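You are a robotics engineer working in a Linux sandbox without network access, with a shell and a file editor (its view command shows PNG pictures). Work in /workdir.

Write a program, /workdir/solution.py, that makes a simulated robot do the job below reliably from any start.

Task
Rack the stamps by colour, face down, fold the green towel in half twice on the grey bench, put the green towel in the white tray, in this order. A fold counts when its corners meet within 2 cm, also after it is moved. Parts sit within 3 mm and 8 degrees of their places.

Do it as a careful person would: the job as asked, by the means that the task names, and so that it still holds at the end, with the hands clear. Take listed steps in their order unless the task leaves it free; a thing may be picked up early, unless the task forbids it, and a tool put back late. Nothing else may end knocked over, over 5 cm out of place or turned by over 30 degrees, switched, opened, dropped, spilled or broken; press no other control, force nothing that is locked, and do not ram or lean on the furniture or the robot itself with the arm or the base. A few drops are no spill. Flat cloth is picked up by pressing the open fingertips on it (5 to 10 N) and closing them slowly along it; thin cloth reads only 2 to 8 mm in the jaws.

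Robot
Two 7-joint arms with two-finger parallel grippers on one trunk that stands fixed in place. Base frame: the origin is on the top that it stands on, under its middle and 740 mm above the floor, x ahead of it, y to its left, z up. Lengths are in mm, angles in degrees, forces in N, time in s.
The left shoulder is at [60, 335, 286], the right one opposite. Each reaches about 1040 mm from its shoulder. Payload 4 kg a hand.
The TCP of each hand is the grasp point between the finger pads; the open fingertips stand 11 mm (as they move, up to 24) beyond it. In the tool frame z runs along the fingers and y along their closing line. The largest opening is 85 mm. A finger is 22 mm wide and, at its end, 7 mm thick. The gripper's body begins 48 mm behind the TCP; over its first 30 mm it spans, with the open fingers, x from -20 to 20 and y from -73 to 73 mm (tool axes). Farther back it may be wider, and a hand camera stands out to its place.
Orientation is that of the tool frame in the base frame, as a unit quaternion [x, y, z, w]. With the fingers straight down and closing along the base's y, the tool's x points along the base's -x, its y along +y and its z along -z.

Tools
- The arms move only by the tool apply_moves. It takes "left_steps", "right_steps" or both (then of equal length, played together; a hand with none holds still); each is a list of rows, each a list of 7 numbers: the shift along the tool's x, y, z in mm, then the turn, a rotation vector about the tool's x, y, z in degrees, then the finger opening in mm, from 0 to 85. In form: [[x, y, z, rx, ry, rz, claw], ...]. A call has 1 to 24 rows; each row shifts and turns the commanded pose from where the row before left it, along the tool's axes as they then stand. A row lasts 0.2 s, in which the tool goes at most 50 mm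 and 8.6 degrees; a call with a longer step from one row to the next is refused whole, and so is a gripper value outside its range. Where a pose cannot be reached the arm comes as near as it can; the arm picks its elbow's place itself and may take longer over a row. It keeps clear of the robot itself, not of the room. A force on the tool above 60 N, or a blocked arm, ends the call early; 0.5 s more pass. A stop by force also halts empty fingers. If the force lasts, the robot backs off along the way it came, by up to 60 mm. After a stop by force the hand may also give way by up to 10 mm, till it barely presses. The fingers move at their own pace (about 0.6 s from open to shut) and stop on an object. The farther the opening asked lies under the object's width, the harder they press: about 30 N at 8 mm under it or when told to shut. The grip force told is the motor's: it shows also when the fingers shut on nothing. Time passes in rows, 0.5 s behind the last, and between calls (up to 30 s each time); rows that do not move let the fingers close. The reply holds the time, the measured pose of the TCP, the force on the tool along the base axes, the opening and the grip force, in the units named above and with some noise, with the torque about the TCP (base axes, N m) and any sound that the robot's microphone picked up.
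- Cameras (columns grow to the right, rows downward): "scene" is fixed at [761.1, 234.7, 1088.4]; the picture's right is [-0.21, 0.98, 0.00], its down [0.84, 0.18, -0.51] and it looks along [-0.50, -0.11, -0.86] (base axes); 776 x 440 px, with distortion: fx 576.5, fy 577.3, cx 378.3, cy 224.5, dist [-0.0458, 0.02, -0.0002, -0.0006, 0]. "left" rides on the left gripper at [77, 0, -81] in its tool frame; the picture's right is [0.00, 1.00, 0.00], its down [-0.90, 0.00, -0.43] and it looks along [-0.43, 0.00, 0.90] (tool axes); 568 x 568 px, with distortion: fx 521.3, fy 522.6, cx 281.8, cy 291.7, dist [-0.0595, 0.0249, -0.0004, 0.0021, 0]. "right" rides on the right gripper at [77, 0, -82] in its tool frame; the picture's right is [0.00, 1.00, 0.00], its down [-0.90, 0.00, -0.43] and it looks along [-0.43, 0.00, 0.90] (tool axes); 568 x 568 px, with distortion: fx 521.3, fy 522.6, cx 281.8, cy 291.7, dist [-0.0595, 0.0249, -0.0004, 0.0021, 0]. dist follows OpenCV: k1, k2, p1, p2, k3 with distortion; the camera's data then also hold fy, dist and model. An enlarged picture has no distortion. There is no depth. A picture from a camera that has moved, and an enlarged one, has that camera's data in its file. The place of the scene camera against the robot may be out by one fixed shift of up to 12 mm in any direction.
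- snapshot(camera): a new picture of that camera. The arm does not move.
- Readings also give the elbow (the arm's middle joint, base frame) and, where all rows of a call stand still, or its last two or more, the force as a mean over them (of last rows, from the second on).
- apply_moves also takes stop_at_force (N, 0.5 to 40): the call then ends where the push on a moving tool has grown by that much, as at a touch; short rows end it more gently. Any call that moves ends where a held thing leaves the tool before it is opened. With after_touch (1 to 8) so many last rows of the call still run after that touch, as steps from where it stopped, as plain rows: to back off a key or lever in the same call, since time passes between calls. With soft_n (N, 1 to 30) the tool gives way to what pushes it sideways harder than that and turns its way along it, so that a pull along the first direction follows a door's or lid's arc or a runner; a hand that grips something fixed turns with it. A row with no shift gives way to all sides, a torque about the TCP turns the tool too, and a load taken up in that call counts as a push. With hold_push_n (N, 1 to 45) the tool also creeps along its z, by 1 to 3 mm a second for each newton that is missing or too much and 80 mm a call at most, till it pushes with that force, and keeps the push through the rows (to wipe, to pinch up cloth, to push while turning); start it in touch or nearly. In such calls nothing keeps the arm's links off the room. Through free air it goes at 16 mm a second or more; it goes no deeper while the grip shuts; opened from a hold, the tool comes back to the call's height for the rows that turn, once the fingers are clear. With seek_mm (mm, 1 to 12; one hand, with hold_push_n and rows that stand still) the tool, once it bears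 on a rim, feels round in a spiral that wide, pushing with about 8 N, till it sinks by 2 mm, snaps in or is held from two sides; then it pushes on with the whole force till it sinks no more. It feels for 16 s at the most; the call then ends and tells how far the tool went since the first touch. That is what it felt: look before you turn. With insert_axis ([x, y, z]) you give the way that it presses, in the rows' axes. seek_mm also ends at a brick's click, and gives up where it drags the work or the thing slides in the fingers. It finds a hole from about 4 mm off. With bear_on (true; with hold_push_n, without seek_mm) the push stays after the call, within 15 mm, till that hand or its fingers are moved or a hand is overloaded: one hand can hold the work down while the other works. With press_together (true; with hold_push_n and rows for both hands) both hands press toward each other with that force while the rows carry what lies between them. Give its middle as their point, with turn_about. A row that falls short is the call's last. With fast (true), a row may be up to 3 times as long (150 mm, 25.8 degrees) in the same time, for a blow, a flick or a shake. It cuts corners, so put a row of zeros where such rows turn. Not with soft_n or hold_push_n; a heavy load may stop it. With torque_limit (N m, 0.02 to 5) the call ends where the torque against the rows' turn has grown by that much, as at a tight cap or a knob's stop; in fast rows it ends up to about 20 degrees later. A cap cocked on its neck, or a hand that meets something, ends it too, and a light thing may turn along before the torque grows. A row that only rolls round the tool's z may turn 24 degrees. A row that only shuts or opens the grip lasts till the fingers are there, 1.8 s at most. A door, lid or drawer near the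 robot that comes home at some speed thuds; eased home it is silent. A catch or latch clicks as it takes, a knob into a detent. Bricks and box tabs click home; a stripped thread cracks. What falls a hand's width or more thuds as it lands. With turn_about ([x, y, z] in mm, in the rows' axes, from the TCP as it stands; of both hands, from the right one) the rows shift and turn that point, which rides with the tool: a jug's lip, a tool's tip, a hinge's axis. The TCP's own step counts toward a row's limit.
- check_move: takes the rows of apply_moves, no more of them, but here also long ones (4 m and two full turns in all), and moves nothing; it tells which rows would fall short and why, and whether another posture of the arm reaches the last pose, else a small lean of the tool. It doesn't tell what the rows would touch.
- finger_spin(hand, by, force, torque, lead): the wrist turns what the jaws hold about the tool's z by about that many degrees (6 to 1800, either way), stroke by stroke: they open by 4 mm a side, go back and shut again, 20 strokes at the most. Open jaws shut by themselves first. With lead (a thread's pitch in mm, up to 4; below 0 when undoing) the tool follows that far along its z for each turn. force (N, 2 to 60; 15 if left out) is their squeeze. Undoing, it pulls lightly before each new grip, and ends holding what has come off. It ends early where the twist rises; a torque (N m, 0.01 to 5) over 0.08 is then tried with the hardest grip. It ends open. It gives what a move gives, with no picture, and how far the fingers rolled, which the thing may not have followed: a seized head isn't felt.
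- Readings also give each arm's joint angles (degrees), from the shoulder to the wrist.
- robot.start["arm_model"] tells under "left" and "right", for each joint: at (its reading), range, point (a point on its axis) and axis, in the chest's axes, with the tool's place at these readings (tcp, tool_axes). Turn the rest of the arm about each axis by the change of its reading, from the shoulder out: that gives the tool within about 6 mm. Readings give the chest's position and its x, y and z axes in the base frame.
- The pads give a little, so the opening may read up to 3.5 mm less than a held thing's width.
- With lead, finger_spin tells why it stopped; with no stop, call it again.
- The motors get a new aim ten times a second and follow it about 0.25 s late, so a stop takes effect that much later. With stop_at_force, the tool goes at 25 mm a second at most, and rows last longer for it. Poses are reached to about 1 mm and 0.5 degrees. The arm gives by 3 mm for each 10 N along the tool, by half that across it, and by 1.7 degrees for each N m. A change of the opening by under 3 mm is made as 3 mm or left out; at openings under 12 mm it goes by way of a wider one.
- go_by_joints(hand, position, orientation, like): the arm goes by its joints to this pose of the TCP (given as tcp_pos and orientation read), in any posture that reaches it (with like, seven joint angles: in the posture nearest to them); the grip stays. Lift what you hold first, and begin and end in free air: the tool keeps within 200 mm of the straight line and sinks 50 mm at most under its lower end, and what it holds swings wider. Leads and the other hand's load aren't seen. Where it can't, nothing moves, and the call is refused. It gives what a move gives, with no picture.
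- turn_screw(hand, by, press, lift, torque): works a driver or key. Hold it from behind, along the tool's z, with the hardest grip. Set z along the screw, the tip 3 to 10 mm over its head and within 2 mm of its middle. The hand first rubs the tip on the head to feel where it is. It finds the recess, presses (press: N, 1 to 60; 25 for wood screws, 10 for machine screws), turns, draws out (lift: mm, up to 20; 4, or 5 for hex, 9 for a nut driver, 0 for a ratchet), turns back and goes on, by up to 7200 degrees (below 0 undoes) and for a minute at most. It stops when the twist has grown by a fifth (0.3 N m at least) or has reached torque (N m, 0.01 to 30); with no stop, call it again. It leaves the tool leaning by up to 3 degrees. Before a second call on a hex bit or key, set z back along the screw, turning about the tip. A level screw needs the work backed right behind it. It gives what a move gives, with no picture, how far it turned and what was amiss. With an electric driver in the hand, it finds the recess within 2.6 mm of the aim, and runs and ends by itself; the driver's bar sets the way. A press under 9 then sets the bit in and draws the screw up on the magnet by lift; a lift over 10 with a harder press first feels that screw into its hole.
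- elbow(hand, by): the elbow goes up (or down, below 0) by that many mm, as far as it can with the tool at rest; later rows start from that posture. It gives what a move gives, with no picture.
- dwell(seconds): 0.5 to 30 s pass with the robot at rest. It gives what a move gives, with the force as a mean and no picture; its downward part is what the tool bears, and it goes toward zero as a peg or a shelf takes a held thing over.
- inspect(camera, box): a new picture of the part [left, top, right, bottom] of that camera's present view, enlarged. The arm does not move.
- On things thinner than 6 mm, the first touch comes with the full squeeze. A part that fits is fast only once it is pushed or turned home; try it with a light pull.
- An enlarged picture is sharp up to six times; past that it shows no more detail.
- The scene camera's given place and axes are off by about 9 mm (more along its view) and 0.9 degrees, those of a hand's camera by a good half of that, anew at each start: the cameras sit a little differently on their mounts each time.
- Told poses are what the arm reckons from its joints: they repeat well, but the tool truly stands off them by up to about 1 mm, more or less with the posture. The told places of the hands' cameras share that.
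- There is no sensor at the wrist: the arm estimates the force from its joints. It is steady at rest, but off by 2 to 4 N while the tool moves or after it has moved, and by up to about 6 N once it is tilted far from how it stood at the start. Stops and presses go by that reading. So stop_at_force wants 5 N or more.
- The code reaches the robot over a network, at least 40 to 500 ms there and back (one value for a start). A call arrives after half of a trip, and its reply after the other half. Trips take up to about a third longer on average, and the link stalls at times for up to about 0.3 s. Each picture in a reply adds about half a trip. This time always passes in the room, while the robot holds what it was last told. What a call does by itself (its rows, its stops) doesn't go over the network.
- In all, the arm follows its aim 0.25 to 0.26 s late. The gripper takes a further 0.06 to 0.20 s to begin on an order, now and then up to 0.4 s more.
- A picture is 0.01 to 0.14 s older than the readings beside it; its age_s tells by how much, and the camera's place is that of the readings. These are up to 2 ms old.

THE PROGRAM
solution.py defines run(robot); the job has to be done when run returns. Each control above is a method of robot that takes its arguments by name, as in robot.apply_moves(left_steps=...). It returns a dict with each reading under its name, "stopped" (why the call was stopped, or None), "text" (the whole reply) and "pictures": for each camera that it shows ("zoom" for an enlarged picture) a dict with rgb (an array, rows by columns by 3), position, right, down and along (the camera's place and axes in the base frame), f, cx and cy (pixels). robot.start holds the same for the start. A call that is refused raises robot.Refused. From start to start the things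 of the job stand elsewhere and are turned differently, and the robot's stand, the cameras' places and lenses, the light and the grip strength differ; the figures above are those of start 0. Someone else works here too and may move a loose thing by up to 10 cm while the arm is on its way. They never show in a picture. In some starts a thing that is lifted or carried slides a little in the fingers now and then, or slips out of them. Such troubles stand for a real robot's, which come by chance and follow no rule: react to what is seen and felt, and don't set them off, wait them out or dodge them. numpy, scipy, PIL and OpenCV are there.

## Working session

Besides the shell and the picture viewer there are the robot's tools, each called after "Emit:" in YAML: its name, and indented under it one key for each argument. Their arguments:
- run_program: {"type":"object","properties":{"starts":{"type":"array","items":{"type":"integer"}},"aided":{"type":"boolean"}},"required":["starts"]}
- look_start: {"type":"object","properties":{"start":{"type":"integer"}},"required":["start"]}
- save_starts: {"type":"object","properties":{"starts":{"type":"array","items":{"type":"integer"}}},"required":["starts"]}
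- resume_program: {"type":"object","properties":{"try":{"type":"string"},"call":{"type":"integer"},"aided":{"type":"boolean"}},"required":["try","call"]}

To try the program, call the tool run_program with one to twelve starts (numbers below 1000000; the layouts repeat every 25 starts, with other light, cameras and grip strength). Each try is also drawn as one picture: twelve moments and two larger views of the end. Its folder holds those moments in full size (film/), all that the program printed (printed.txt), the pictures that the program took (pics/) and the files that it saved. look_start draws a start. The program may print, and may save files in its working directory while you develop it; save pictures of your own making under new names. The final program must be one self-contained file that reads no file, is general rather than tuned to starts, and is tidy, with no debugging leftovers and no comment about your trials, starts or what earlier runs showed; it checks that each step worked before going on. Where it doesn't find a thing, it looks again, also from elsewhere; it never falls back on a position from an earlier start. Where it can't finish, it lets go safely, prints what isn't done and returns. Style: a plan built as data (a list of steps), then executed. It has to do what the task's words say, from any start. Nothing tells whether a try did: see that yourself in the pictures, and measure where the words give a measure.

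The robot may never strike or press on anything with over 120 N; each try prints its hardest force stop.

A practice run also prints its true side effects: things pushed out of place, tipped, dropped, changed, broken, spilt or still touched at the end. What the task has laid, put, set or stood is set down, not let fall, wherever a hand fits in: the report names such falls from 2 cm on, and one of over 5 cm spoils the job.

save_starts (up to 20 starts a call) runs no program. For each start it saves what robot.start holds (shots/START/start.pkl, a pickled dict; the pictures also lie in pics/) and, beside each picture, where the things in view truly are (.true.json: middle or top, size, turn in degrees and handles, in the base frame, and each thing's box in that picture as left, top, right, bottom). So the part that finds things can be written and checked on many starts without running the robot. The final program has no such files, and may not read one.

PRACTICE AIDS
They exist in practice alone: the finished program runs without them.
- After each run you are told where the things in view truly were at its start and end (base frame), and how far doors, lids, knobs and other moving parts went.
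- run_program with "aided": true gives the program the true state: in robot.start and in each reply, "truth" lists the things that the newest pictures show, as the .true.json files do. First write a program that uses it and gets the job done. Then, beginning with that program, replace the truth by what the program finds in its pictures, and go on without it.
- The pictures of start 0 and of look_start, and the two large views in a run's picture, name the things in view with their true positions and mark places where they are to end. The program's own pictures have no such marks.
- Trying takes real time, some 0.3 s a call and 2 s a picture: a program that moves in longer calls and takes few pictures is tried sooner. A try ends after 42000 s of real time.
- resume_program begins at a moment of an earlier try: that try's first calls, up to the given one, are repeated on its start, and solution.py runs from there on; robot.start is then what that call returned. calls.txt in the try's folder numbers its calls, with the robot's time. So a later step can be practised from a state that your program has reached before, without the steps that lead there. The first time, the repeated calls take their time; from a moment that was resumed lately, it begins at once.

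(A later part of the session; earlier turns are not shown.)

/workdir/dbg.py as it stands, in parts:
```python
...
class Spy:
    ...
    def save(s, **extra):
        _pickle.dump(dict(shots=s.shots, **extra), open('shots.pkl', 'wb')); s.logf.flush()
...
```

View /workdir/view/a.png

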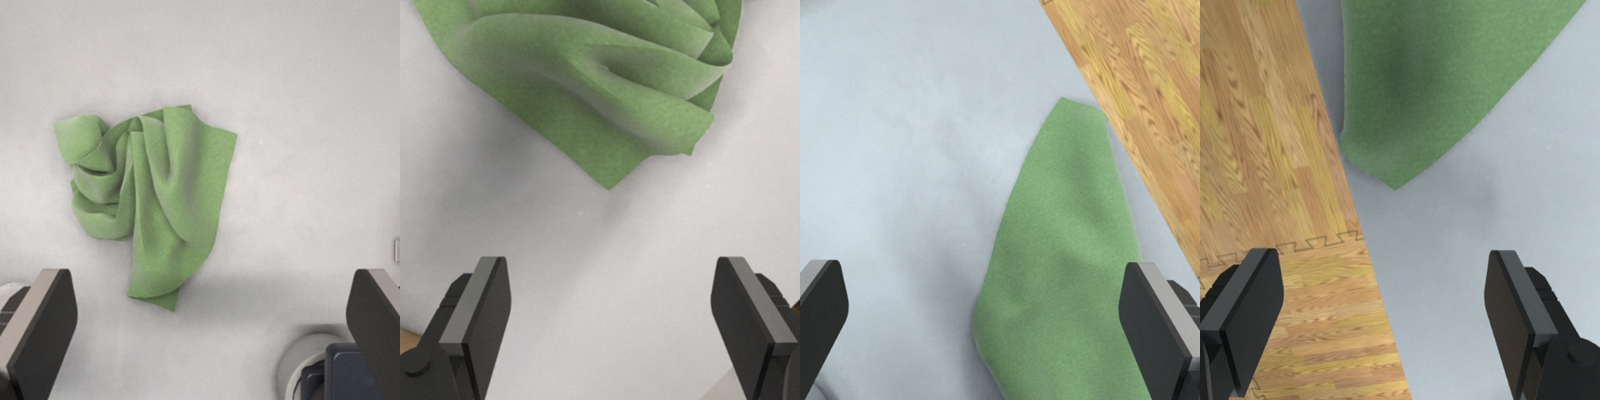

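```bash
cd /workdir; for d in runs/056_*; do echo -n "${d: -3}: "; grep -E "STEP (5|9|12|14|16|17) " $d/log.txt | sed -E 's/^\[([0-9]+) ([0-9]+)\.[0-9]s ([0-9]+)\] STEP ([0-9]+).*/\4:\2\/\3/' | tr '\n' ' '; echo; done; cat layers.py; python3 layers.py 052 056
```

```text
187: 5:409/493 9:565/1000 12:617/1118 14:636/1149 16:694/1279 17:782/1507 
188: 5:460/545 5:565/921 5:612/985 9:776/1606 5:790/1616 9:934/1991 9:1009/2107 12:1082/2279 14:1100/2328 16:1159/2475 17:1249/2719 
189: 5:430/515 5:609/987 5:836/1606 5:1028/2134 5:1080/2209 9:1273/2941 12:1334/3144 14:1357/3206 16:1414/3386 17:1502/3707 
190: 5:427/518 5:545/854 9:703/1337 12:763/1455 14:782/1497 16:838/1640 17:928/1870 
191: 5:465/562 9:659/1111 12:715/1236 14:732/1273 16:787/1383 17:878/1644 
192: 5:438/508 9:588/1057 12:639/1164 14:660/1191 16:719/1323 17:813/1573 
193: 5:462/528 9:649/1158 9:721/1311 9:793/1476 9:865/1649 5:888/1669 9:1061/2136 9:1150/2386 9:1238/2578 9:1334/2839 5:1357/2859 9:1582/3912 5:1598/3924 5:1753/4557 9:1907/5106 9:2024/5406 12:2091/5540 14:2110/5566 16:2173/5709 17:2269/5954 
194: 5:455/536 9:627/1089 12:684/1212 14:703/1251 14:742/1297 16:797/1404 17:883/1647 17:912/1677 
195: 5:481/567 9:652/1042 12:718/1180 14:739/1221 16:802/1348 17:900/1611 
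196: 5:404/491 9:631/1248 9:696/1360 12:757/1489 14:775/1546 16:831/1674 17:914/1866 
197: 5:465/539 9:621/1052 12:676/1177 14:694/1206 16:753/1331 17:848/1577 
198: 5:500/600 9:649/1059 5:663/1070 5:870/1687 5:1131/2295 5:1422/3340 9:1745/4658 9:1812/4806 9:1902/5054 9:1988/5284 5:2009/5300 
# offsets of corners from the bottom back one; stages by order of log lines
import glob,re,sys,json,numpy as np
R=[]; fmt=lambda r:' |'.join(' '.join(f'{v:3.0f}' for v in r[k:k+3]) for k in range(0,len(r),3))
for f in sorted(sum((glob.glob(f'/workdir/runs/{p}*/log.txt') for p in sys.argv[1:]),[])):
    ev=[(m.group(1),np.array(json.loads(m.group(2)),float)) for l in open(f) for m in [re.search(r'\] (fold|ends|slid|hem) .*T(\[\[.*\]\])',l)] if m]
    s=''.join(k[0] for k,_ in ev); m=list(re.finditer(r'(e)(f)s*(s)e(f)(?:s+(f))?',s))
    if not m: continue
    E,a,sl,b,c=[ev[m[-1].start(g)][1] if m[-1].group(g) else np.full((4,3),np.nan) for g in range(1,6)]
    lo=[i for i in range(4) if E[i,2]<60]; hi=[i for i in range(4) if i not in lo]
    o=[min(lo,key=lambda i:E[i,0]),min(hi,key=lambda i:E[i,0]),max(hi,key=lambda i:E[i,0]),max(lo,key=lambda i:E[i,0])]
    a,sl,b,c=a[o],sl[o],b[o],c[o]; sp=lambda p:np.linalg.norm(p[:,None]-p,axis=2).max()
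    r=np.r_[a[1]-a[0],a[2]-a[3],sl[2]-sl[3],(b[1:]-b[0]).ravel(),(c[1:]-c[0]).ravel(),sp(b),sp(c),sp(c[:,:2])]; R.append(r)
    print(f[23:-8].rjust(3),fmt(r))
print('    f1 back     | f1 front   | slid front | f2 L2      | L3         | L4         | tray L2    | L3         | L4         | f2 tray 2D')
print('avg',fmt(np.nanmean(R,0))); print('sd ',fmt(np.nanstd(R,0)))
175  -4   0   3 | -3   3   6 |  0   4  12 | -1   1   2 | -1   1   3 |  3  -4   9 | -4   1   2 | -5   0   3 |  2  -2   9 | 10  10   7
176  -6  -5   6 | -1   0   3 | -1   0   5 | -4  -2   4 | -4  -7   8 |  5  -3  20 | -8  -2   2 |-10  -6   5 | -2  -5  19 | 21  20  12
177  -1   4   6 |-10  16   0 |  3  26  17 |  0   4   6 | -9   7  11 |  1 -20  23 |  6   5   6 |  6  12  10 | 25  -4  18 | 31  31  25
178   3   1   3 |  6  -7   7 |  5  -8   8 |  1   1   1 | -6  -2   0 |  4   3   7 | -4   1   2 | -9  -3   2 |  4   6   8 | 13  17  16
180  -4  -6   2 | -1   3   7 |  2   3   5 |  1  -3   2 | -8  -1   7 |  1  -1  11 | -4  -3   1 | -9  -2   3 | -1  -1  10 | 11  11   9
181  -2  -5   1 | -1   1   5 | -1   3   4 | -1  -5   1 | -3  -3   2 |  1  -7   4 | -8  -6   0 | -9  -4   2 | -4  -7   4 |  8  10  10
182  -2  -2   0 |  1  -1  15 |  1  -1  15 | -2   0   1 | -4   0   3 |  6   1  11 | -8  -3   0 |-11  -2   1 |  6   3  11 | 13  20  18
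183  -1   5   1 | -1   2  11 | -2   4  10 |  0   3   1 | -5  10   0 |  4   9   7 | -5   2   1 | -8   7   0 | -1   8   7 | 12  11  11
184  -2  -2   8 | -3   3   4 |  0   1   6 |  0  -1   7 | -6  -3  10 | -4  -3  12 | -2   0   6 | -8  -3   7 | -1  -1   9 | 13  11   9
185  -7  -3  -2 | -2   5   5 | -1   6   5 | -5  -2   1 | -9  -4   3 | -6  -9  10 | -7  -2   1 | -9  -3   2 | -4  -7   8 | 15  11   9
186  -8   0  10 | -5  12   0 | -4  16   0 | -1   5   3 |-10   2  15 |-13 -22   7 | -1   1   2 |  5   8  15 | 21   0   7 | 30  23  22
187  -2 -11   2 |  3  -8   3 |  4  -7   5 | -1 -10   1 | -6  -9   3 | 11  -5  16 | -3  -9   1 | -4  -7   3 |  9  -5  16 | 22  20  13
188   3  -7  13 | -1   3   8 |  2   4  13 |  1  -1   3 | -3   2   6 |  4  -5  16 | -3  -2   3 | -6  -1   5 |  4  -6  14 | 17  16  11
189   5   2   8 | -2   5   2 | -3   5   2 |  4   2   1 | -2   2   2 |  0  -2   5 | -4  -2   1 | -8  -1   2 | -3  -3   4 |  7   8   8
190   1 -13  10 |  4 -16  -3 |  2 -15  -1 |  1 -14   8 | -1 -16  11 | 13   2   2 |  1 -14   6 |  3 -15   7 | 26  13   0 | 25  37  37
191   2  -6  10 |  4  -5   1 |  2  -5   1 |  1  -1   3 | -6  -3   4 |  3   2   4 | -2  -2   3 | -7  -3   5 |  3   0   5 | 10  10  10
192   5  -9  13 |  1  -9   2 |  1  -9   4 |  2  -7   3 | -2  -5   4 |  0   1  10 | -2  -8   2 | -3  -4   3 |  0  -2   9 | 11   9   8
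193 -14  -6   8 |  2 -13   1 |  1 -13   2 |-13   7  10 |-27   0  12 |-23  10  13 |-16  15   8 |-26   7  10 |-22  17  11 | 30  30  28
195   0  -2   1 |  1  -3   4 |  1  -3   2 |  0   0   2 | -2   0   3 |  8   2  19 | -5  -4   1 | -6  -3   3 |  7  -1  19 | 21  22  13
196   3   6  -1 | -8  -3  13 | -7  -3  10 |  3   3   1 | -7   1   9 | -3   7  10 | -6   4   1 |-12   2  10 |  1  11   7 | 13  16  16
197   5  -5   2 |  4 -12   8 |  4  -9  10 |  1  -6   2 | -7 -14   3 |  7 -10  13 | -4  -7   0 | -9 -11   3 |  2 -10  12 | 18  16  14
    f1 back     | f1 front   | slid front | f2 L2      | L3         | L4         | tray L2    | L3         | L4         | f2 tray 2D
avg  -1  -3   5 | -1  -1   5 |  0  -0   6 | -1  -1   3 | -6  -2   6 |  1  -3  11 | -4  -2   2 | -7  -2   5 |  3   0  10 | 17  17  15
sd    5   5   4 |  4   8   4 |  3   9   5 |  3   5   3 |  5   6   4 |  8   8   5 |  4   6   2 |  6   6   4 | 10   7   5 |  7   8   7
```

```bash
cd /workdir; cat pinches.py; cat cyc.py; python3 cyc.py 040 045 052 056
```

```text
# for each corner of the end held by pinches at a first spread: its pinch history, and how sharp it was next seen
import glob,re,sys,json,numpy as np
num=lambda s:[float(x) for x in re.findall(r'-?\d+\.?\d*',s.replace('int64',''))]
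rows=[]
for f in sorted(sum((glob.glob(f'/workdir/runs/{p}*/log.txt') for p in sys.argv[1:]),[])):
    hist={k:[] for k in range(4)}; fresh=set(range(4)); sh=[]; cur=None
    def seen(k,ang,kind,n):
        if k in fresh: fresh.discard(k); rows.append((round(ang),f[23:-8],n,kind,k,[dict(h) for h in hist[k]]))
    for l in open(f):
        m=re.match(r'\[(\d+) ([\d.]+)s.*?\] +(\w+) (.*?)(?:T(\[\[.*\]\]))?$',l)
        if not m: continue
        n,t,kind,rest=int(m.group(1)),float(m.group(2)),m.group(3),m.group(4); T=m.group(5) and np.array(json.loads(m.group(5)),float)
        if kind=='pinch' and T is not None:
            v=num(rest); p=np.array(v[:3]); k=np.linalg.norm(T-p,axis=1).argmin(); d=np.linalg.norm(T[k]-p)
            cur=dict(h=rest[0],d=round(d),ang=round(v[4]),skew=round((v[5]-v[3]+90)%180-90),pitch=round(v[6]),op=[])
            if d<50: hist[k].append(cur); fresh.add(k)
        if kind=='shut' and cur: cur['op'].append(num(rest)[-1])
        if kind=='sharp': sh.append(num(rest)[0])
        if kind=='hem' and len(num(rest))>=10:
            v=num(rest); r,le=np.array(v[1:4]),np.array(v[4:7])
            if abs(np.linalg.norm(r-le)-285)<20 and v[7]<25:
                for p,a in ((r,v[8]),(le,v[9])): seen(np.linalg.norm(T-p,axis=1).argmin(),a-2,'H',n)
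        if kind=='ends':
            v=num(rest); L,R=np.array(v[:3]),np.array(v[3:6])
            if abs(L[0]-R[0])>200:
                for p,a,s in ((L,sh[-2],'EL'),(R,sh[-1],'ER')): seen(np.linalg.norm(T-p,axis=1).argmin(),a,s,n)
import collections
for key,name in ((lambda r:r[4],'corner'),(lambda r:r[3],'seen'),(lambda r:min(len(r[5]),3),'pinches'),(lambda r:r[5][-1]['h'] if r[5] else '-','hand'),(lambda r:abs(r[5][-1]['skew'])>15 if r[5] else '-','skewed'),(lambda r:r[5][-1]['d']>10 if r[5] else '-','tip off corner'),(lambda r:len(r[5][-1]['op'])>1 if r[5] else '-','retry')):
    c=collections.defaultdict(list)
    for r in rows: c[key(r)].append(r[0]>107)
    print(name,{str(k):f'{sum(v)}/{len(v)}' for k,v in c.items()})
for r in sorted(rows,key=lambda r:-r[0])[:20]: print(*r[:5],[' '.join(str(x) for x in h.values()) for h in r[5]][-2:])
# cyc.py RUN..: one letter code per towel cycle
import glob,re,sys
for f in sorted(sum((glob.glob(f'/workdir/runs/{p}*/log.txt') for p in sys.argv[1:]),[])):
    out=[]; step=0; hem=''
    for l in open(f):
        m=re.search(r'STEP (\d+)',l)
        if m: step=int(m.group(1))
        m=re.search(r'\] hem \[\(([\d.]+)',l)
        if m: hem=f'{float(m.group(1)):.1f}'
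        m=re.match(r'\[(\d+) .*TROUBLE (.*)',l)
        if m and step>=5:
            t=m.group(2); k=next((b for a,b in (('lie flat','flat'+hem),('left the tool','slip'),('no hold','slip'),('lie free','nofree'),('come free','nocome'),('no free corner','nocorner'),('did not slide','slide'),('did not get','reach'),('meet','meet'),('straight','straight'),('raise no fold','nofold'),('no longer where','moved'),('hang open','hang')) if a in t),t[-30:])
            out.append(f'{step}:{k}@{m.group(1)}')
    print(f[14:17],f[23:-8],' '.join(out),'->',step)
040 124 7:d pose is now the measured one@326 7:nocome@390 7:nofree@442 7:nocorner@488 11:meet@622 9:flat1.2@694 9:flat2.0@758 -> 5
040 125 11:meet@397 6:r the towel does not trail out@417 7:nofree@463 9:reach@553 7:nofree@597 7:nofree@661 6:d pose is now the measured one@686 -> 5
040 127  -> 13
040 128  -> 13
040 129  -> 13
040 132 7:nofree@305 -> 13
040 134 9:flat2.0@364 7:nofree@421 9:slide@523 7:nofree@565 9:flat1.3@650 6:r the towel does not trail out@669 9:reach@744 -> 5
040 137  -> 13
040 138  -> 1
040 140  -> 13
040 144  -> 13
040 147  -> 13
045 149 9:flat1.7@344 9:flat1.5@431 -> 13
045 150  -> 13
045 151  -> 13
045 157 9:flat2.4@391 9:flat6.0@515 -> 13
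045 159 13:meet@520 13:meet@529 -> 13
045 161 9:flat2.0@368 6:slip@414 10:meet@543 9:flat3.4@646 9:flat1.1@724 8:slip@796 6:slip@820 9:flat2.0@940 -> 5
045 163  -> 13
045 166  -> 13
045 167  -> 13
045 168 9:flat2.5@399 -> 13
045 170  -> 13
045 173 7:slip@309 -> 13
052 175  -> 14
052 176 9:flat@379 7:slip@416 -> 14
052 177 6:hang@452 7:slip@524 10:rner of the towel is rolled up@666 10:rner of the towel is rolled up@715 14:meet@845 14:meet@856 -> 14
052 178  -> 14
052 179 6:slip@301 10:rner of the towel is rolled up@418 10:rner of the towel is rolled up@467 10:rner of the towel is rolled up@510 9:slip@548 7:slip@616 7:d pose is now the measured one@682 10:rner of the towel is rolled up@798 9:slip@843 -> 5
052 180  -> 14
052 181 9:flat1.2@383 10:rner of the towel is rolled up@510 10:rner of the towel is rolled up@557 10:rner of the towel is rolled up@598 9:slip@636 -> 14
052 182 7:d pose is now the measured one@369 -> 14
052 183 9:flat1.3@397 9:slip@503 7:slip@611 -> 14
052 184 10:s not smooth when it was taken@389 10:rner of the towel is rolled up@434 14:l does not lie inside the tray@566 -> 14
052 185 14:l does not lie inside the tray@540 -> 14
052 186  -> 14
056 187  -> 17
056 188 7:nocorner@343 6:slip@371 9:flat1.0@463 11:s not smooth when it was taken@571 -> 17
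056 189 7:nofree@397 7:nofree@515 7:nocome@614 6:slip@642 -> 17
056 190 7:slip@338 -> 17
056 191  -> 17
056 192  -> 17
056 193 11:s not smooth when it was taken@393 11:s not smooth when it was taken@428 11:s not smooth when it was taken@464 9:the towel does not come smooth@481 11:rner of the towel is rolled up@602 11:s not smooth when it was taken@651 11:rner of the towel is rolled up@696 9:the towel does not come smooth@713 9:flat1.0@822 7:slip@888 11:straight@1010 -> 17
056 194 14:slip@462 17:l does not lie inside the tray@556 -> 17
056 195  -> 17
056 196 11:s not smooth when it was taken@423 -> 17
056 197  -> 17
056 198 9:flat1.0@405 7:ves no room at the towel's tip@503 7:nocorner@624 7:nocome@757 11:s not smooth when it was taken@944 11:rner of the towel is rolled up@986 11:rner of the towel is rolled up@1031 9:the towel does not come smooth@1048 -> 5
```

```bash
cd /workdir; cat drag.py; python3 drag.py 056; python3 pinches.py 040 045 052 056 | head -30
```

```text
# fold 1: error of measured ends, drag of the bottom corners, landing of the top corners against the last measured ends
import glob,re,sys,json,numpy as np
R=[]; fmt=lambda r:' |'.join(' '.join(f'{v:4.0f}' for v in r[k:k+2]) for k in range(0,len(r),2))
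for f in sorted(sum((glob.glob(f'/workdir/runs/{p}*/log.txt') for p in sys.argv[1:]),[])):
    ev=[(m.group(1),np.array(json.loads(m.group(3)),float),m.group(2)) for l in open(f) for m in [re.search(r'\] (fold|ends|slid|hem) (.*)T(\[\[.*\]\])',l)] if m]
    for (k,E,s),(k2,a,_) in zip(ev,ev[1:]):
        if k=='ends' and k2=='fold':
            v=[float(x) for x in re.findall(r'-?\d+\.\d*',s)]; L,Rr=np.array(v[:3]),np.array(v[3:6])
            if abs(L[0]-Rr[0])<200: continue
            z=np.argsort(E[:,2]); lo,hi=z[:2],z[2:]
            o=[max(lo,key=lambda i:E[i,0]),min(lo,key=lambda i:E[i,0]),max(hi,key=lambda i:E[i,0]),min(hi,key=lambda i:E[i,0])]; E=E[o]; a=a[o]; M=np.array([L,Rr])
            r=np.r_[M[:,1],(M-E[:2])[:,1],E[2:,2],(a-E)[:2,1],(a[2:]-M)[:,1],(a[2:]-a[:2])[:,1],(a[2:]-a[:2])[:,0],a[2:,2]]; R.append(r); print(f[14:17],f[23:-8].rjust(3),fmt(r))
print('        ends y    | meas err | held z   | drag     | top-ends | top-bot y| top-bot x| top z   (front back)')
print('avg    ',fmt(np.mean(R,0))); print('sd     ',fmt(np.std(R,0)))
056 187  138  140 |  -1   -1 | 134  133 |   5    5 |  -2   -5 |  -8  -11 |   3   -2 |   4    3
056 188  129  133 |  -1    7 | 136  126 |   4   28 |   8   14 |   3   -7 |  -1    3 |   9   20
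056 189  134  137 |  11   -0 | 136  135 |  11    3 |   5    5 |   5    2 |  -2    5 |  11    9
056 190  143  135 |   2   -1 | 130  132 |  12    5 |  -6   -7 | -16  -13 |   4    1 |   2   11
056 191  139  137 |   1    3 | 131  135 |   0    9 |  -6   -0 |  -5   -6 |   4    2 |   4   14
056 192  143  143 |  -0    1 | 132  132 |   5    5 |  -4   -5 |  -9   -9 |   1    5 |   3   14
056 193  131  116 |   1    8 | 131  129 |   5   25 |  -9   11 | -13   -6 |   2  -14 |   7   16
056 194  142  139 |   1    5 | 129  131 |   2    7 |  -6   -5 |  -7   -7 |  -1   -5 |   4    6
056 195  148  147 |   3    7 | 131  132 |   1    3 |  -5   -6 |  -3   -2 |   1    0 |   5    6
056 196  119  128 |  -1    4 | 135  134 |  19    6 |  17    8 |  -3    6 |  -8    3 |  14    6
056 197  131  138 |  -1    1 | 132  134 |   5   11 |  -6    5 | -12   -5 |   4    5 |   9    3
        ends y    | meas err | held z   | drag     | top-ends | top-bot y| top-bot x| top z   (front back)
avg      136  136 |   1    3 | 132  132 |   6   10 |  -1    1 |  -6   -5 |   1    0 |   7   10
sd         8    8 |   3    3 |   2    3 |   5    8 |   8    7 |   6    5 |   3    5 |   4    5Traceback (most recent call last):
  File "/workdir/pinches.py", line 26, in <module>
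    for p,a,s in ((L,sh[-2],'EL'),(R,sh[-1],'ER')): seen(np.linalg.norm(T-p,axis=1).argmin(),a,s,n)
                     ~~^^^^
IndexError: list index out of range
```

```bash
cd /workdir; cat > raw.py <<'E'
# raw.py cols size 062/209:n,n-m ... (negative n = counted from the end): tiles a final build's own pictures
import sys,glob,os
from PIL import Image,ImageDraw
a=sys.argv; c,s=int(a[1]),int(a[2]); ims=[]
for spec in a[3:]:
    r,ns=spec.split(':'); fs=sorted(glob.glob(f"/workdir/runs/{r.replace('/','_start')}/pics/*.png"),key=lambda f:int(os.path.basename(f).split('_')[0])); fs=[f for f in fs if 'scene' not in f]
    num=lambda f:int(os.path.basename(f).split('_')[0])
    for n in ns.split(','):
        if n[0]=='e': lo,hi=(n[1:].split('-')*2)[:2]; sel=fs[len(fs)-int(lo):len(fs)-int(hi)+1]
        else: lo,hi=(n.split('-')*2)[:2]; sel=[f for f in fs if int(lo)<=num(f)<=int(hi)]
        for f in sel: im=Image.open(f).convert('RGB'); im.thumbnail((s,s)); ImageDraw.Draw(im).text((4,4),f'{r[-3:]} {os.path.basename(f)[:-4]}',fill=(255,0,0)); ims.append(im)
M=Image.new('RGB',(c*s,s*((len(ims)+c-1)//c)))
for k,i in enumerate(ims): M.paste(i,((k%c)*s,(k//c)*s))
M.save('/workdir/view/a.png')
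E
python3 raw.py 6 280 062/209:e23-6
```

```text
(no output)
```

View /workdir/view/a.png

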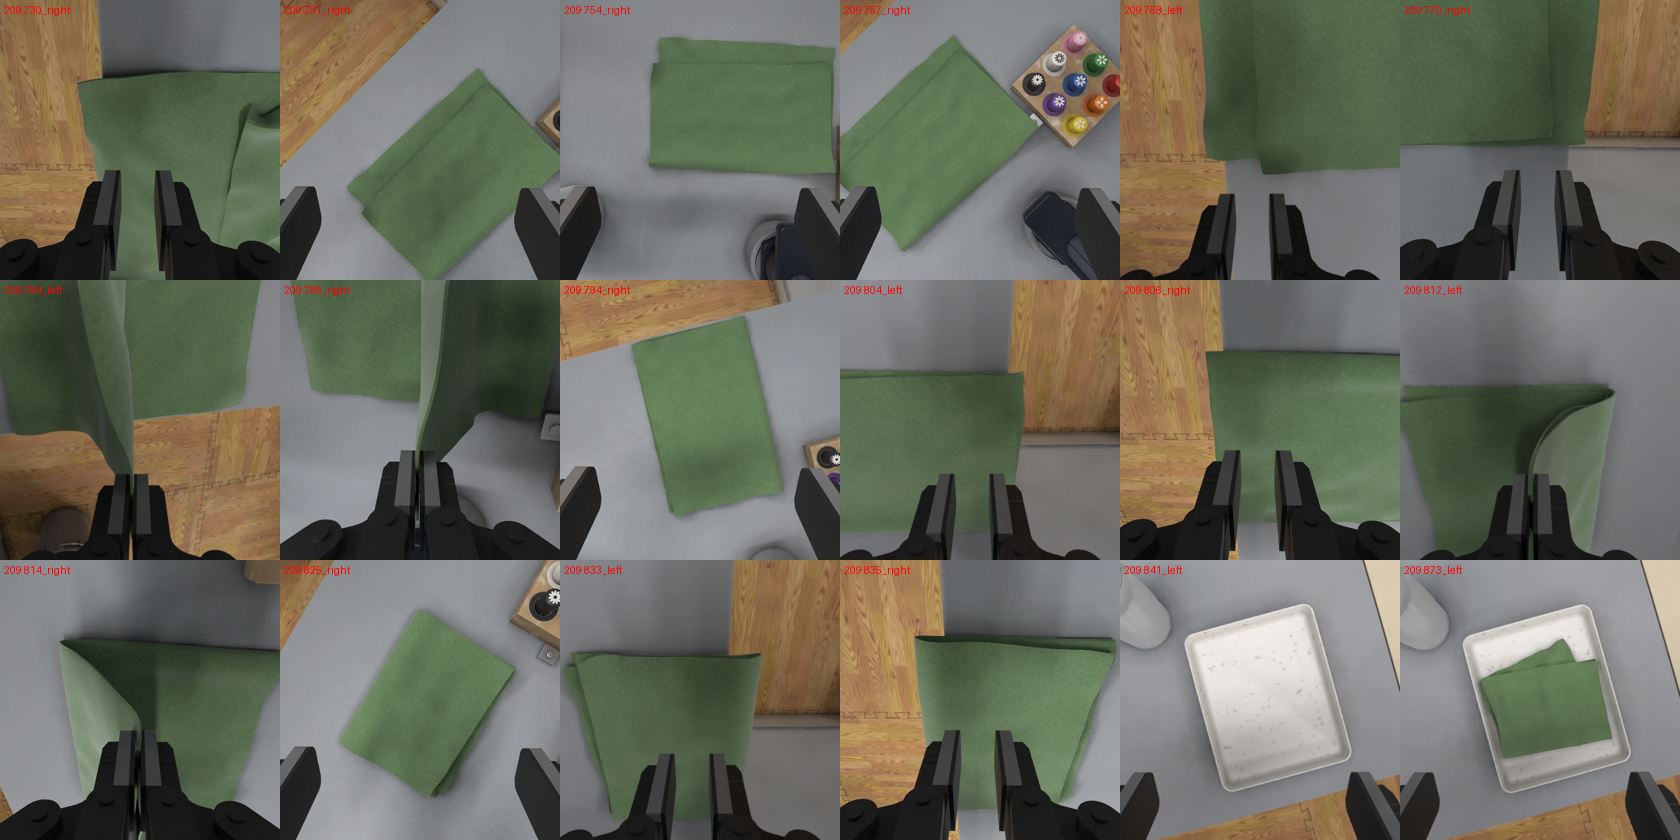

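```bash
cd /workdir; python3 raw.py 7 250 062/210:e16-4,e1 062/208:e16-4,e1
```

```text
(no output)
```

View /workdir/view/a.png

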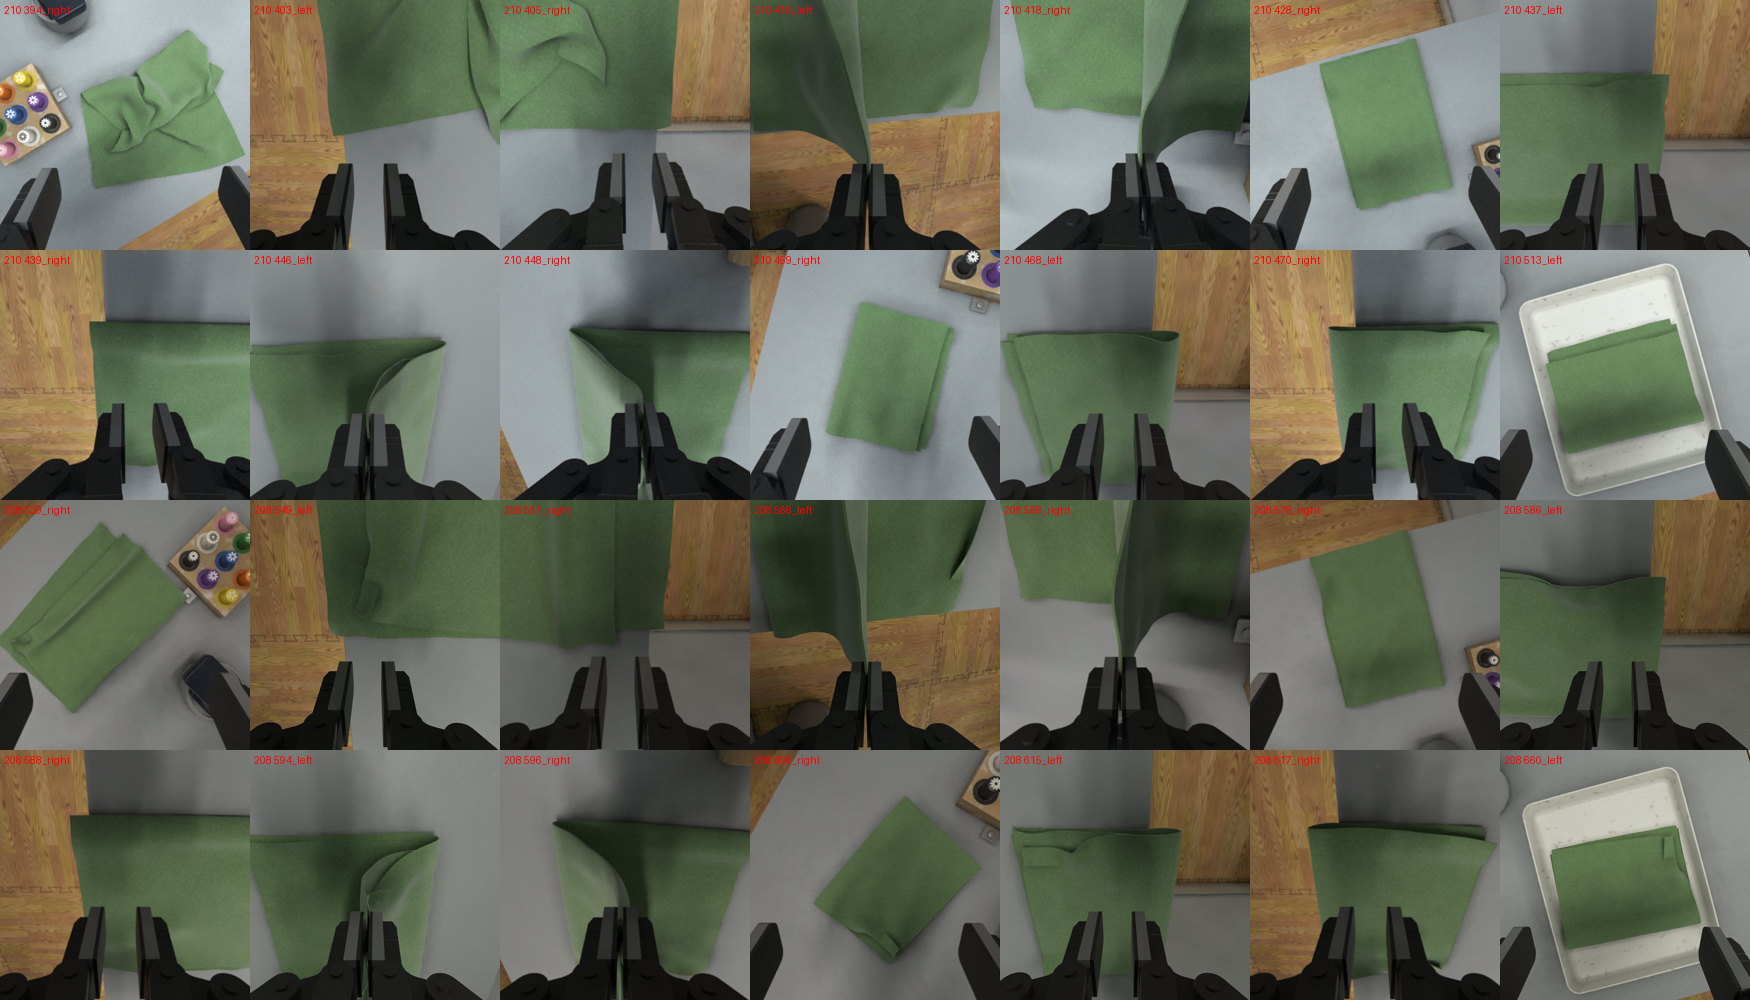

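```bash
cd /workdir; cat keep.py; python3 keep.py 039 040 045 052 056 | cut -c1-150 | head -130
```

```text
# each completed short-side grip: keeper, corners held, how the spread came out, and the pinched end when it lay
import glob,re,sys,json,numpy as np
num=lambda s:[float(x) for x in re.findall(r'-?\d+\.?\d*',s.replace('int64',''))]
rows=[]
for f in sorted(sum((glob.glob(f'/workdir/runs/{p}*/log.txt') for p in sys.argv[1:]),[])):
    cyc=0; r=None
    for l in open(f):
        m=re.match(r'\[(\d+) ([\d.]+)s.*?\] +(\w+) (.*?)(?:T(\[\[.*\]\]))?$',l)
        if not m: continue
        kind,rest=m.group(3),m.group(4); T=m.group(5) and np.array(json.loads(m.group(5)),float)
        if kind=='STEP' and rest.startswith('5 '): cyc+=1; r=None
        if kind=='triangle':
            p=np.array(num(rest)[:3]); k=np.linalg.norm(T-p,axis=1).argmin(); r=dict(keep=rest[0],cyc=cyc,s=f[23:-8],k=k,x=round(p[0]),off=round(np.linalg.norm(T[k]-p)),ang=0,op=[],out=''); rows.append(r)
        if r is None: continue
        if kind=='pinch': r['ang']=round(num(rest)[4])
        if kind=='shut': r['op'].append(num(rest)[-1])
        if kind=='hem': r['out']+='H'
        if kind=='ends' and 'E' not in r['out']:
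            lo=np.argsort(T[:,2])[:2]; lo=lo[np.argsort(-T[lo,0])]; r['out']+=f'E{np.linalg.norm(T[lo[0]]-T[lo[1]]):.0f} z{T[lo[0],2]:.0f}/{T[lo[1],2]:.0f}'
        if kind=='fold' and T is not None and T[0,1]>500: r['fin']=round(np.linalg.norm(T[:,None]-T,axis=2).max()); r['top']=round(T[:,2].max())
for r in sorted(rows,key=lambda r:(r['keep'],r['cyc'])):
    if r['cyc']<=int(__import__('os').environ.get('C',2)): print(*r.values())
l 1 100 0 398 1 93 [2.4] 
l 1 110 0 389 1 90 [2.3] 
l 1 112 0 434 2 94 [5.2] H
l 1 114 0 431 3 93 [4.4] HE289 z1/1
l 1 116 0 376 1 94 [2.8] 
l 1 121 0 451 2 99 [4.8] HE290 z7/8
l 1 125 0 395 1 92 [2.5] HE290 z1/1
l 1 129 0 423 2 95 [2.0] HE294 z1/8
l 1 137 0 423 2 94 [2.3] HE289 z-2/3
l 1 140 0 432 2 93 [2.4] HE292 z1/4
l 1 144 0 412 2 92 [2.4] HE290 z7/9
l 1 147 0 415 2 93 [2.1] HE291 z1/2
l 1 150 0 392 1 92 [2.3] HE291 z2/7
l 1 151 0 423 2 91 [2.0] HE291 z3/7
l 1 157 3 391 2 90 [0.0, 2.5] H
l 1 166 2 437 3 93 [2.3] HE292 z1/2
l 1 167 0 447 2 91 [2.4] HE293 z1/6
l 1 168 0 432 2 95 [4.9] H
l 1 170 2 441 2 94 [2.4] HE290 z26/4
l 1 175 0 396 2 91 [2.6] HE290 z1/5 10 14
l 1 178 1 442 16 82 [0.0, 4.3] HE286 z3/1 17 13
l 1 185 0 421 2 92 [4.3] HE290 z1/9 11 15
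l 1 187 0 415 3 93 [2.4] HE290 z1/1 20 21
l 1 189 3 345 24 0 [] 
l 1 191 2 436 1 92 [2.0] HE290 z3/3 10 12
l 1 192 0 436 3 93 [2.4] HE292 z1/1 9 14
l 1 193 0 389 1 94 [2.5] HHHH
l 1 194 0 415 1 94 [3.8] HE292 z2/6 11 16
l 1 195 0 438 1 93 [2.3] HE291 z6/8 22 24
l 1 196 2 401 1 96 [5.7] HHE292 z1/10 16 15
l 1 197 0 397 6 90 [3.3] HE293 z1/3 16 17
l 2 100 0 424 2 0 [] 
l 2 108 1 440 9 87 [1.5] HE292 z1/5
l 2 110 1 419 2 118 [2.1] HE283 z1/15
l 2 111 1 369 16 111 [0.0] 
l 2 116 3 458 4 0 [] 
l 2 124 2 373 2 94 [2.3] 
l 2 149 1 405 1 87 [0.0, 2.9] H
l 2 157 1 400 2 89 [0.0, 6.5] H
l 2 168 1 430 2 92 [3.5] HE289 z10/15
l 2 173 2 416 4 93 [4.3] HE277 z24/1
l 2 179 0 415 1 90 [2.2] HE276 z3/2HHH
l 2 182 0 431 5 93 [4.3] HE288 z7/8 20 16
l 2 189 1 345 59 0 [] 
l 2 190 2 421 1 102 [2.3] HE293 z4/1 37 12
r 1 105 1 431 2 88 [0.0, 3.7] HE291 z1/1
r 1 106 1 436 3 104 [4.0] HE294 z5/1
r 1 107 1 334 2 0 [] 
r 1 108 1 431 3 88 [0.0, 2.5] H
r 1 111 1 436 2 87 [0.0, 2.5] H
r 1 124 1 428 1 0 [] 
r 1 127 1 427 1 110 [2.0] HE293 z0/2
r 1 128 1 421 2 105 [1.9] HE292 z1/1
r 1 132 1 340 2 0 [] 
r 1 134 1 438 2 86 [0.0, 2.4] H
r 1 149 1 421 10 102 [2.0] H
r 1 159 1 436 2 107 [2.0] HE291 z1/1
r 1 161 1 428 1 104 [2.4] H
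r 1 163 1 419 2 85 [0.0, 2.4] HE286 z7/1
r 1 176 2 388 2 95 [2.8] H
r 1 180 1 427 12 103 [1.7] HE288 z7/1 11 15
r 1 181 1 430 11 88 [0.7, 2.3] H
r 1 182 3 389 3 84 [0.0] 
r 1 183 3 374 2 83 [0.0, 2.3] H
r 1 184 1 437 4 103 [1.7] HHE285 z-20/10H 11 14
r 1 186 3 426 13 81 [0.0, 4.1] HE289 z1/11 23 23
r 1 198 2 431 2 95 [2.0] H
r 2 107 2 439 43 0 [] 
r 2 112 2 428 3 95 [2.3] H
r 2 132 2 433 2 95 [2.4] HE290 z4/2
r 2 134 3 361 110 0 [] 
r 2 181 1 429 22 136 [2.0] HE277 z3/2HHH
r 2 183 2 432 1 94 [2.0] H
r 2 193 1 443 15 87 [0.0, 2.5] HE284 z10/9HHH
r 2 198 1 360 17 133 [] 
```

```bash
cd /workdir; for s in 200 205 209 208 202; do echo -n "$s: "; ls runs/062_start$s/pics | grep png | sort -n | awk -F_ '$1>235' | sed 's/.png//; s/_left/l/; s/_right/r/; s/_scene/S/; s/_zoom/Z/' | head -48 | tr '\n' ' '; echo; done
```

```text
200: 239l 249l 255l 261l 278l 284l 290l 307l 310l 313l 318r 322r 326r 332S 339r 342r 358l 362l 378S 379Z 386r 390r 409r 412r 420r 424r 435r 451l 464r 479l 484l 494l 510S 511Z 518r 522r 539r 542r 551l 553r 568l 570r 578r 588l 590r 596l 598r 608r 
205: 245l 251l 257l 268l 275l 280l 294l 297l 302l 307r 310r 314r 321S 326r 330r 346l 359r 376l 380l 396S 397Z 404r 408r 419r 436r 443r 448r 463l 476r 493l 504r 521l 526l 541S 542Z 549r 560r 564r 567r 572r 582r 598l 608r 624l 627l 642S 643Z 649l 
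209: 248l 255l 260l 270l 276l 282l 298l 301l 305l 310r 314r 318r 324S 329r 334r 351l 354l 370S 371Z 377l 381l 400r 408r 412r 423r 438l 443l 459S 460Z 471r 475r 478r 481r 497l 512r 517r 532l 545r 558r 561r 565r 580l 593r 609l 614l 627r 633r 650l 
208: 240l 246l 256l 262l 267l 277l 284l 289l 306l 309l 313l 319r 322r 326r 332S 339r 343r 360l 363l 379S 380Z 387r 398r 403r 406r 410r 421r 437l 442l 453l 469S 470Z 477r 481r 499r 512l 514r 536r 539r 549l 551r 566l 568r 576r 586l 588r 594l 596r 
202: 236l 254l 260l 267l 280l 286l 291l 307l 311l 314l 319r 322r 326r 333S 340r 343r 358r 361r 366r 382l 397r 407r 424l 428l 444S 445Z 452r 457r 475r 478r 486l 488r 500l 502r 515r 518r 526r 531r 534r 550l 561r 577l 587r 603l 607l 622S 623Z 630r 
```

```bash
cd /workdir; python3 raw.py 7 250 062/200:339,358,362,379,386,390,409 062/205:326,376,380,397,404,408,436 062/209:329,351,354,371,377,381,400 062/208:339,360,363,380,387,470,499
```

```text
(no output)
```

View /workdir/view/a.png

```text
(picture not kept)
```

```bash
cd /workdir
cat > tails.py <<'E'
# per cycle: distance of each pinched tip from a true corner, tail flaws, outcome
import glob,re,sys,json,numpy as np,collections
num=lambda s:[float(x) for x in re.findall(r'-?\d+\.?\d*',s.replace('int64',''))]
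rows=[]
for f in sorted(sum((glob.glob(f'/workdir/runs/{p}*/log.txt') for p in sys.argv[1:]),[])):
    cyc=0; r=None; step=0
    for l in open(f):
        m=re.match(r'\[(\d+) ([\d.]+)s.*?\] +(\w+) (.*?)(?:T(\[\[.*\]\]))?$',l)
        if not m: continue
        kind,rest=m.group(3),m.group(4); T=m.group(5) and np.array(json.loads(m.group(5)),float)
        if kind=='STEP':
            step=int(rest.split()[0])
            if step==5: cyc+=1; r=dict(s=f[14:17]+'/'+f[23:-8],cyc=cyc,out='?'); rows.append(r)
        if r is None or r['out']!='?': continue
        if kind=='pinch' and T is not None:
            v=num(rest); p=np.array(v[:3]); k=np.linalg.norm(T-p,axis=1).argmin(); key='a' if step==7 else ('f' if rest[0]=='r' else 't')
            r[key]=(int(k),round(np.linalg.norm(T[k]-p)),round(v[4]),int(m.group(1)))
        if kind=='kite': v=num(rest); r['kite']=(round(v[3]),round(v[5]) if len(v)>5 else -1)
        if kind=='TROUBLE': r['out']=f'{step}:'+rest[-22:].replace(' ','_')
        if kind=='fold': r['out']='OK'
import pickle; pickle.dump(rows,open('/workdir/cache/tails.pkl','wb'))
c=collections.defaultdict(list)
for r in rows:
    if 't' in r and r['out']!='?': c[('first clean' if r['f'][1]<8 else 'first off', 'tail clean' if r['t'][1]<8 and 78<r['t'][2]<108 else 'tail off', 'floppy' if r['f'][0]%2 else 'stiff')].append(r)
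for k,v in sorted(c.items()): print(k,sum(r['out']=='OK' for r in v),len(v),dict(collections.Counter(r['out'][:2]+r['out'][-9:] for r in v if r['out']!='OK')))
E
python3 tails.py 039 040 045 052 056
```

```text
('first clean', 'tail clean', 'floppy') 8 12 {"9:ch's_edge": 2, '9:_lie_flat': 1, '7:the_towel': 1}
('first clean', 'tail clean', 'stiff') 4 16 {'9:_lie_flat': 7, '7:sured_one': 1, '9:12._134.]': 1, '7:_lie_free': 1, "9:ch's_edge": 1, '10rolled_up': 1}
('first clean', 'tail off', 'floppy') 9 24 {'7:come_free': 3, '7:2.__151.]': 1, '9:_lie_flat': 4, "9:ch's_edge": 1, '7:sured_one': 2, '10rolled_up': 1, '9:the_towel': 1, '7:_lie_free': 1, '11was_taken': 1}
('first clean', 'tail off', 'stiff') 5 17 {'7:86._151.]': 1, '7:_lie_free': 3, '7:77._191.]': 1, '7:o_be_seen': 1, '9:_lie_flat': 2, '8:sured_one': 1, '7:the_towel': 2, '11rolled_up': 1}
('first off', 'tail clean', 'floppy') 5 7 {"9:ch's_edge": 1, '10rolled_up': 1}
('first off', 'tail clean', 'stiff') 6 20 {'9:_lie_flat': 4, '7:_lie_free': 3, '7:sured_one': 2, '7:o_be_seen': 2, '7:come_free': 1, '11_straight': 1, "7:wel's_tip": 1}
('first off', 'tail off', 'floppy') 6 12 {'7:come_free': 1, '7:_lie_free': 2, '7:the_towel': 1, '11was_taken': 2}
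('first off', 'tail off', 'stiff') 3 15 {'7:_lie_free': 2, '9:_lie_flat': 4, '9:02._134.]': 1, '7:sured_one': 1, '10rolled_up': 1, '10was_taken': 1, '7:come_free': 1, '11was_taken': 1}
```

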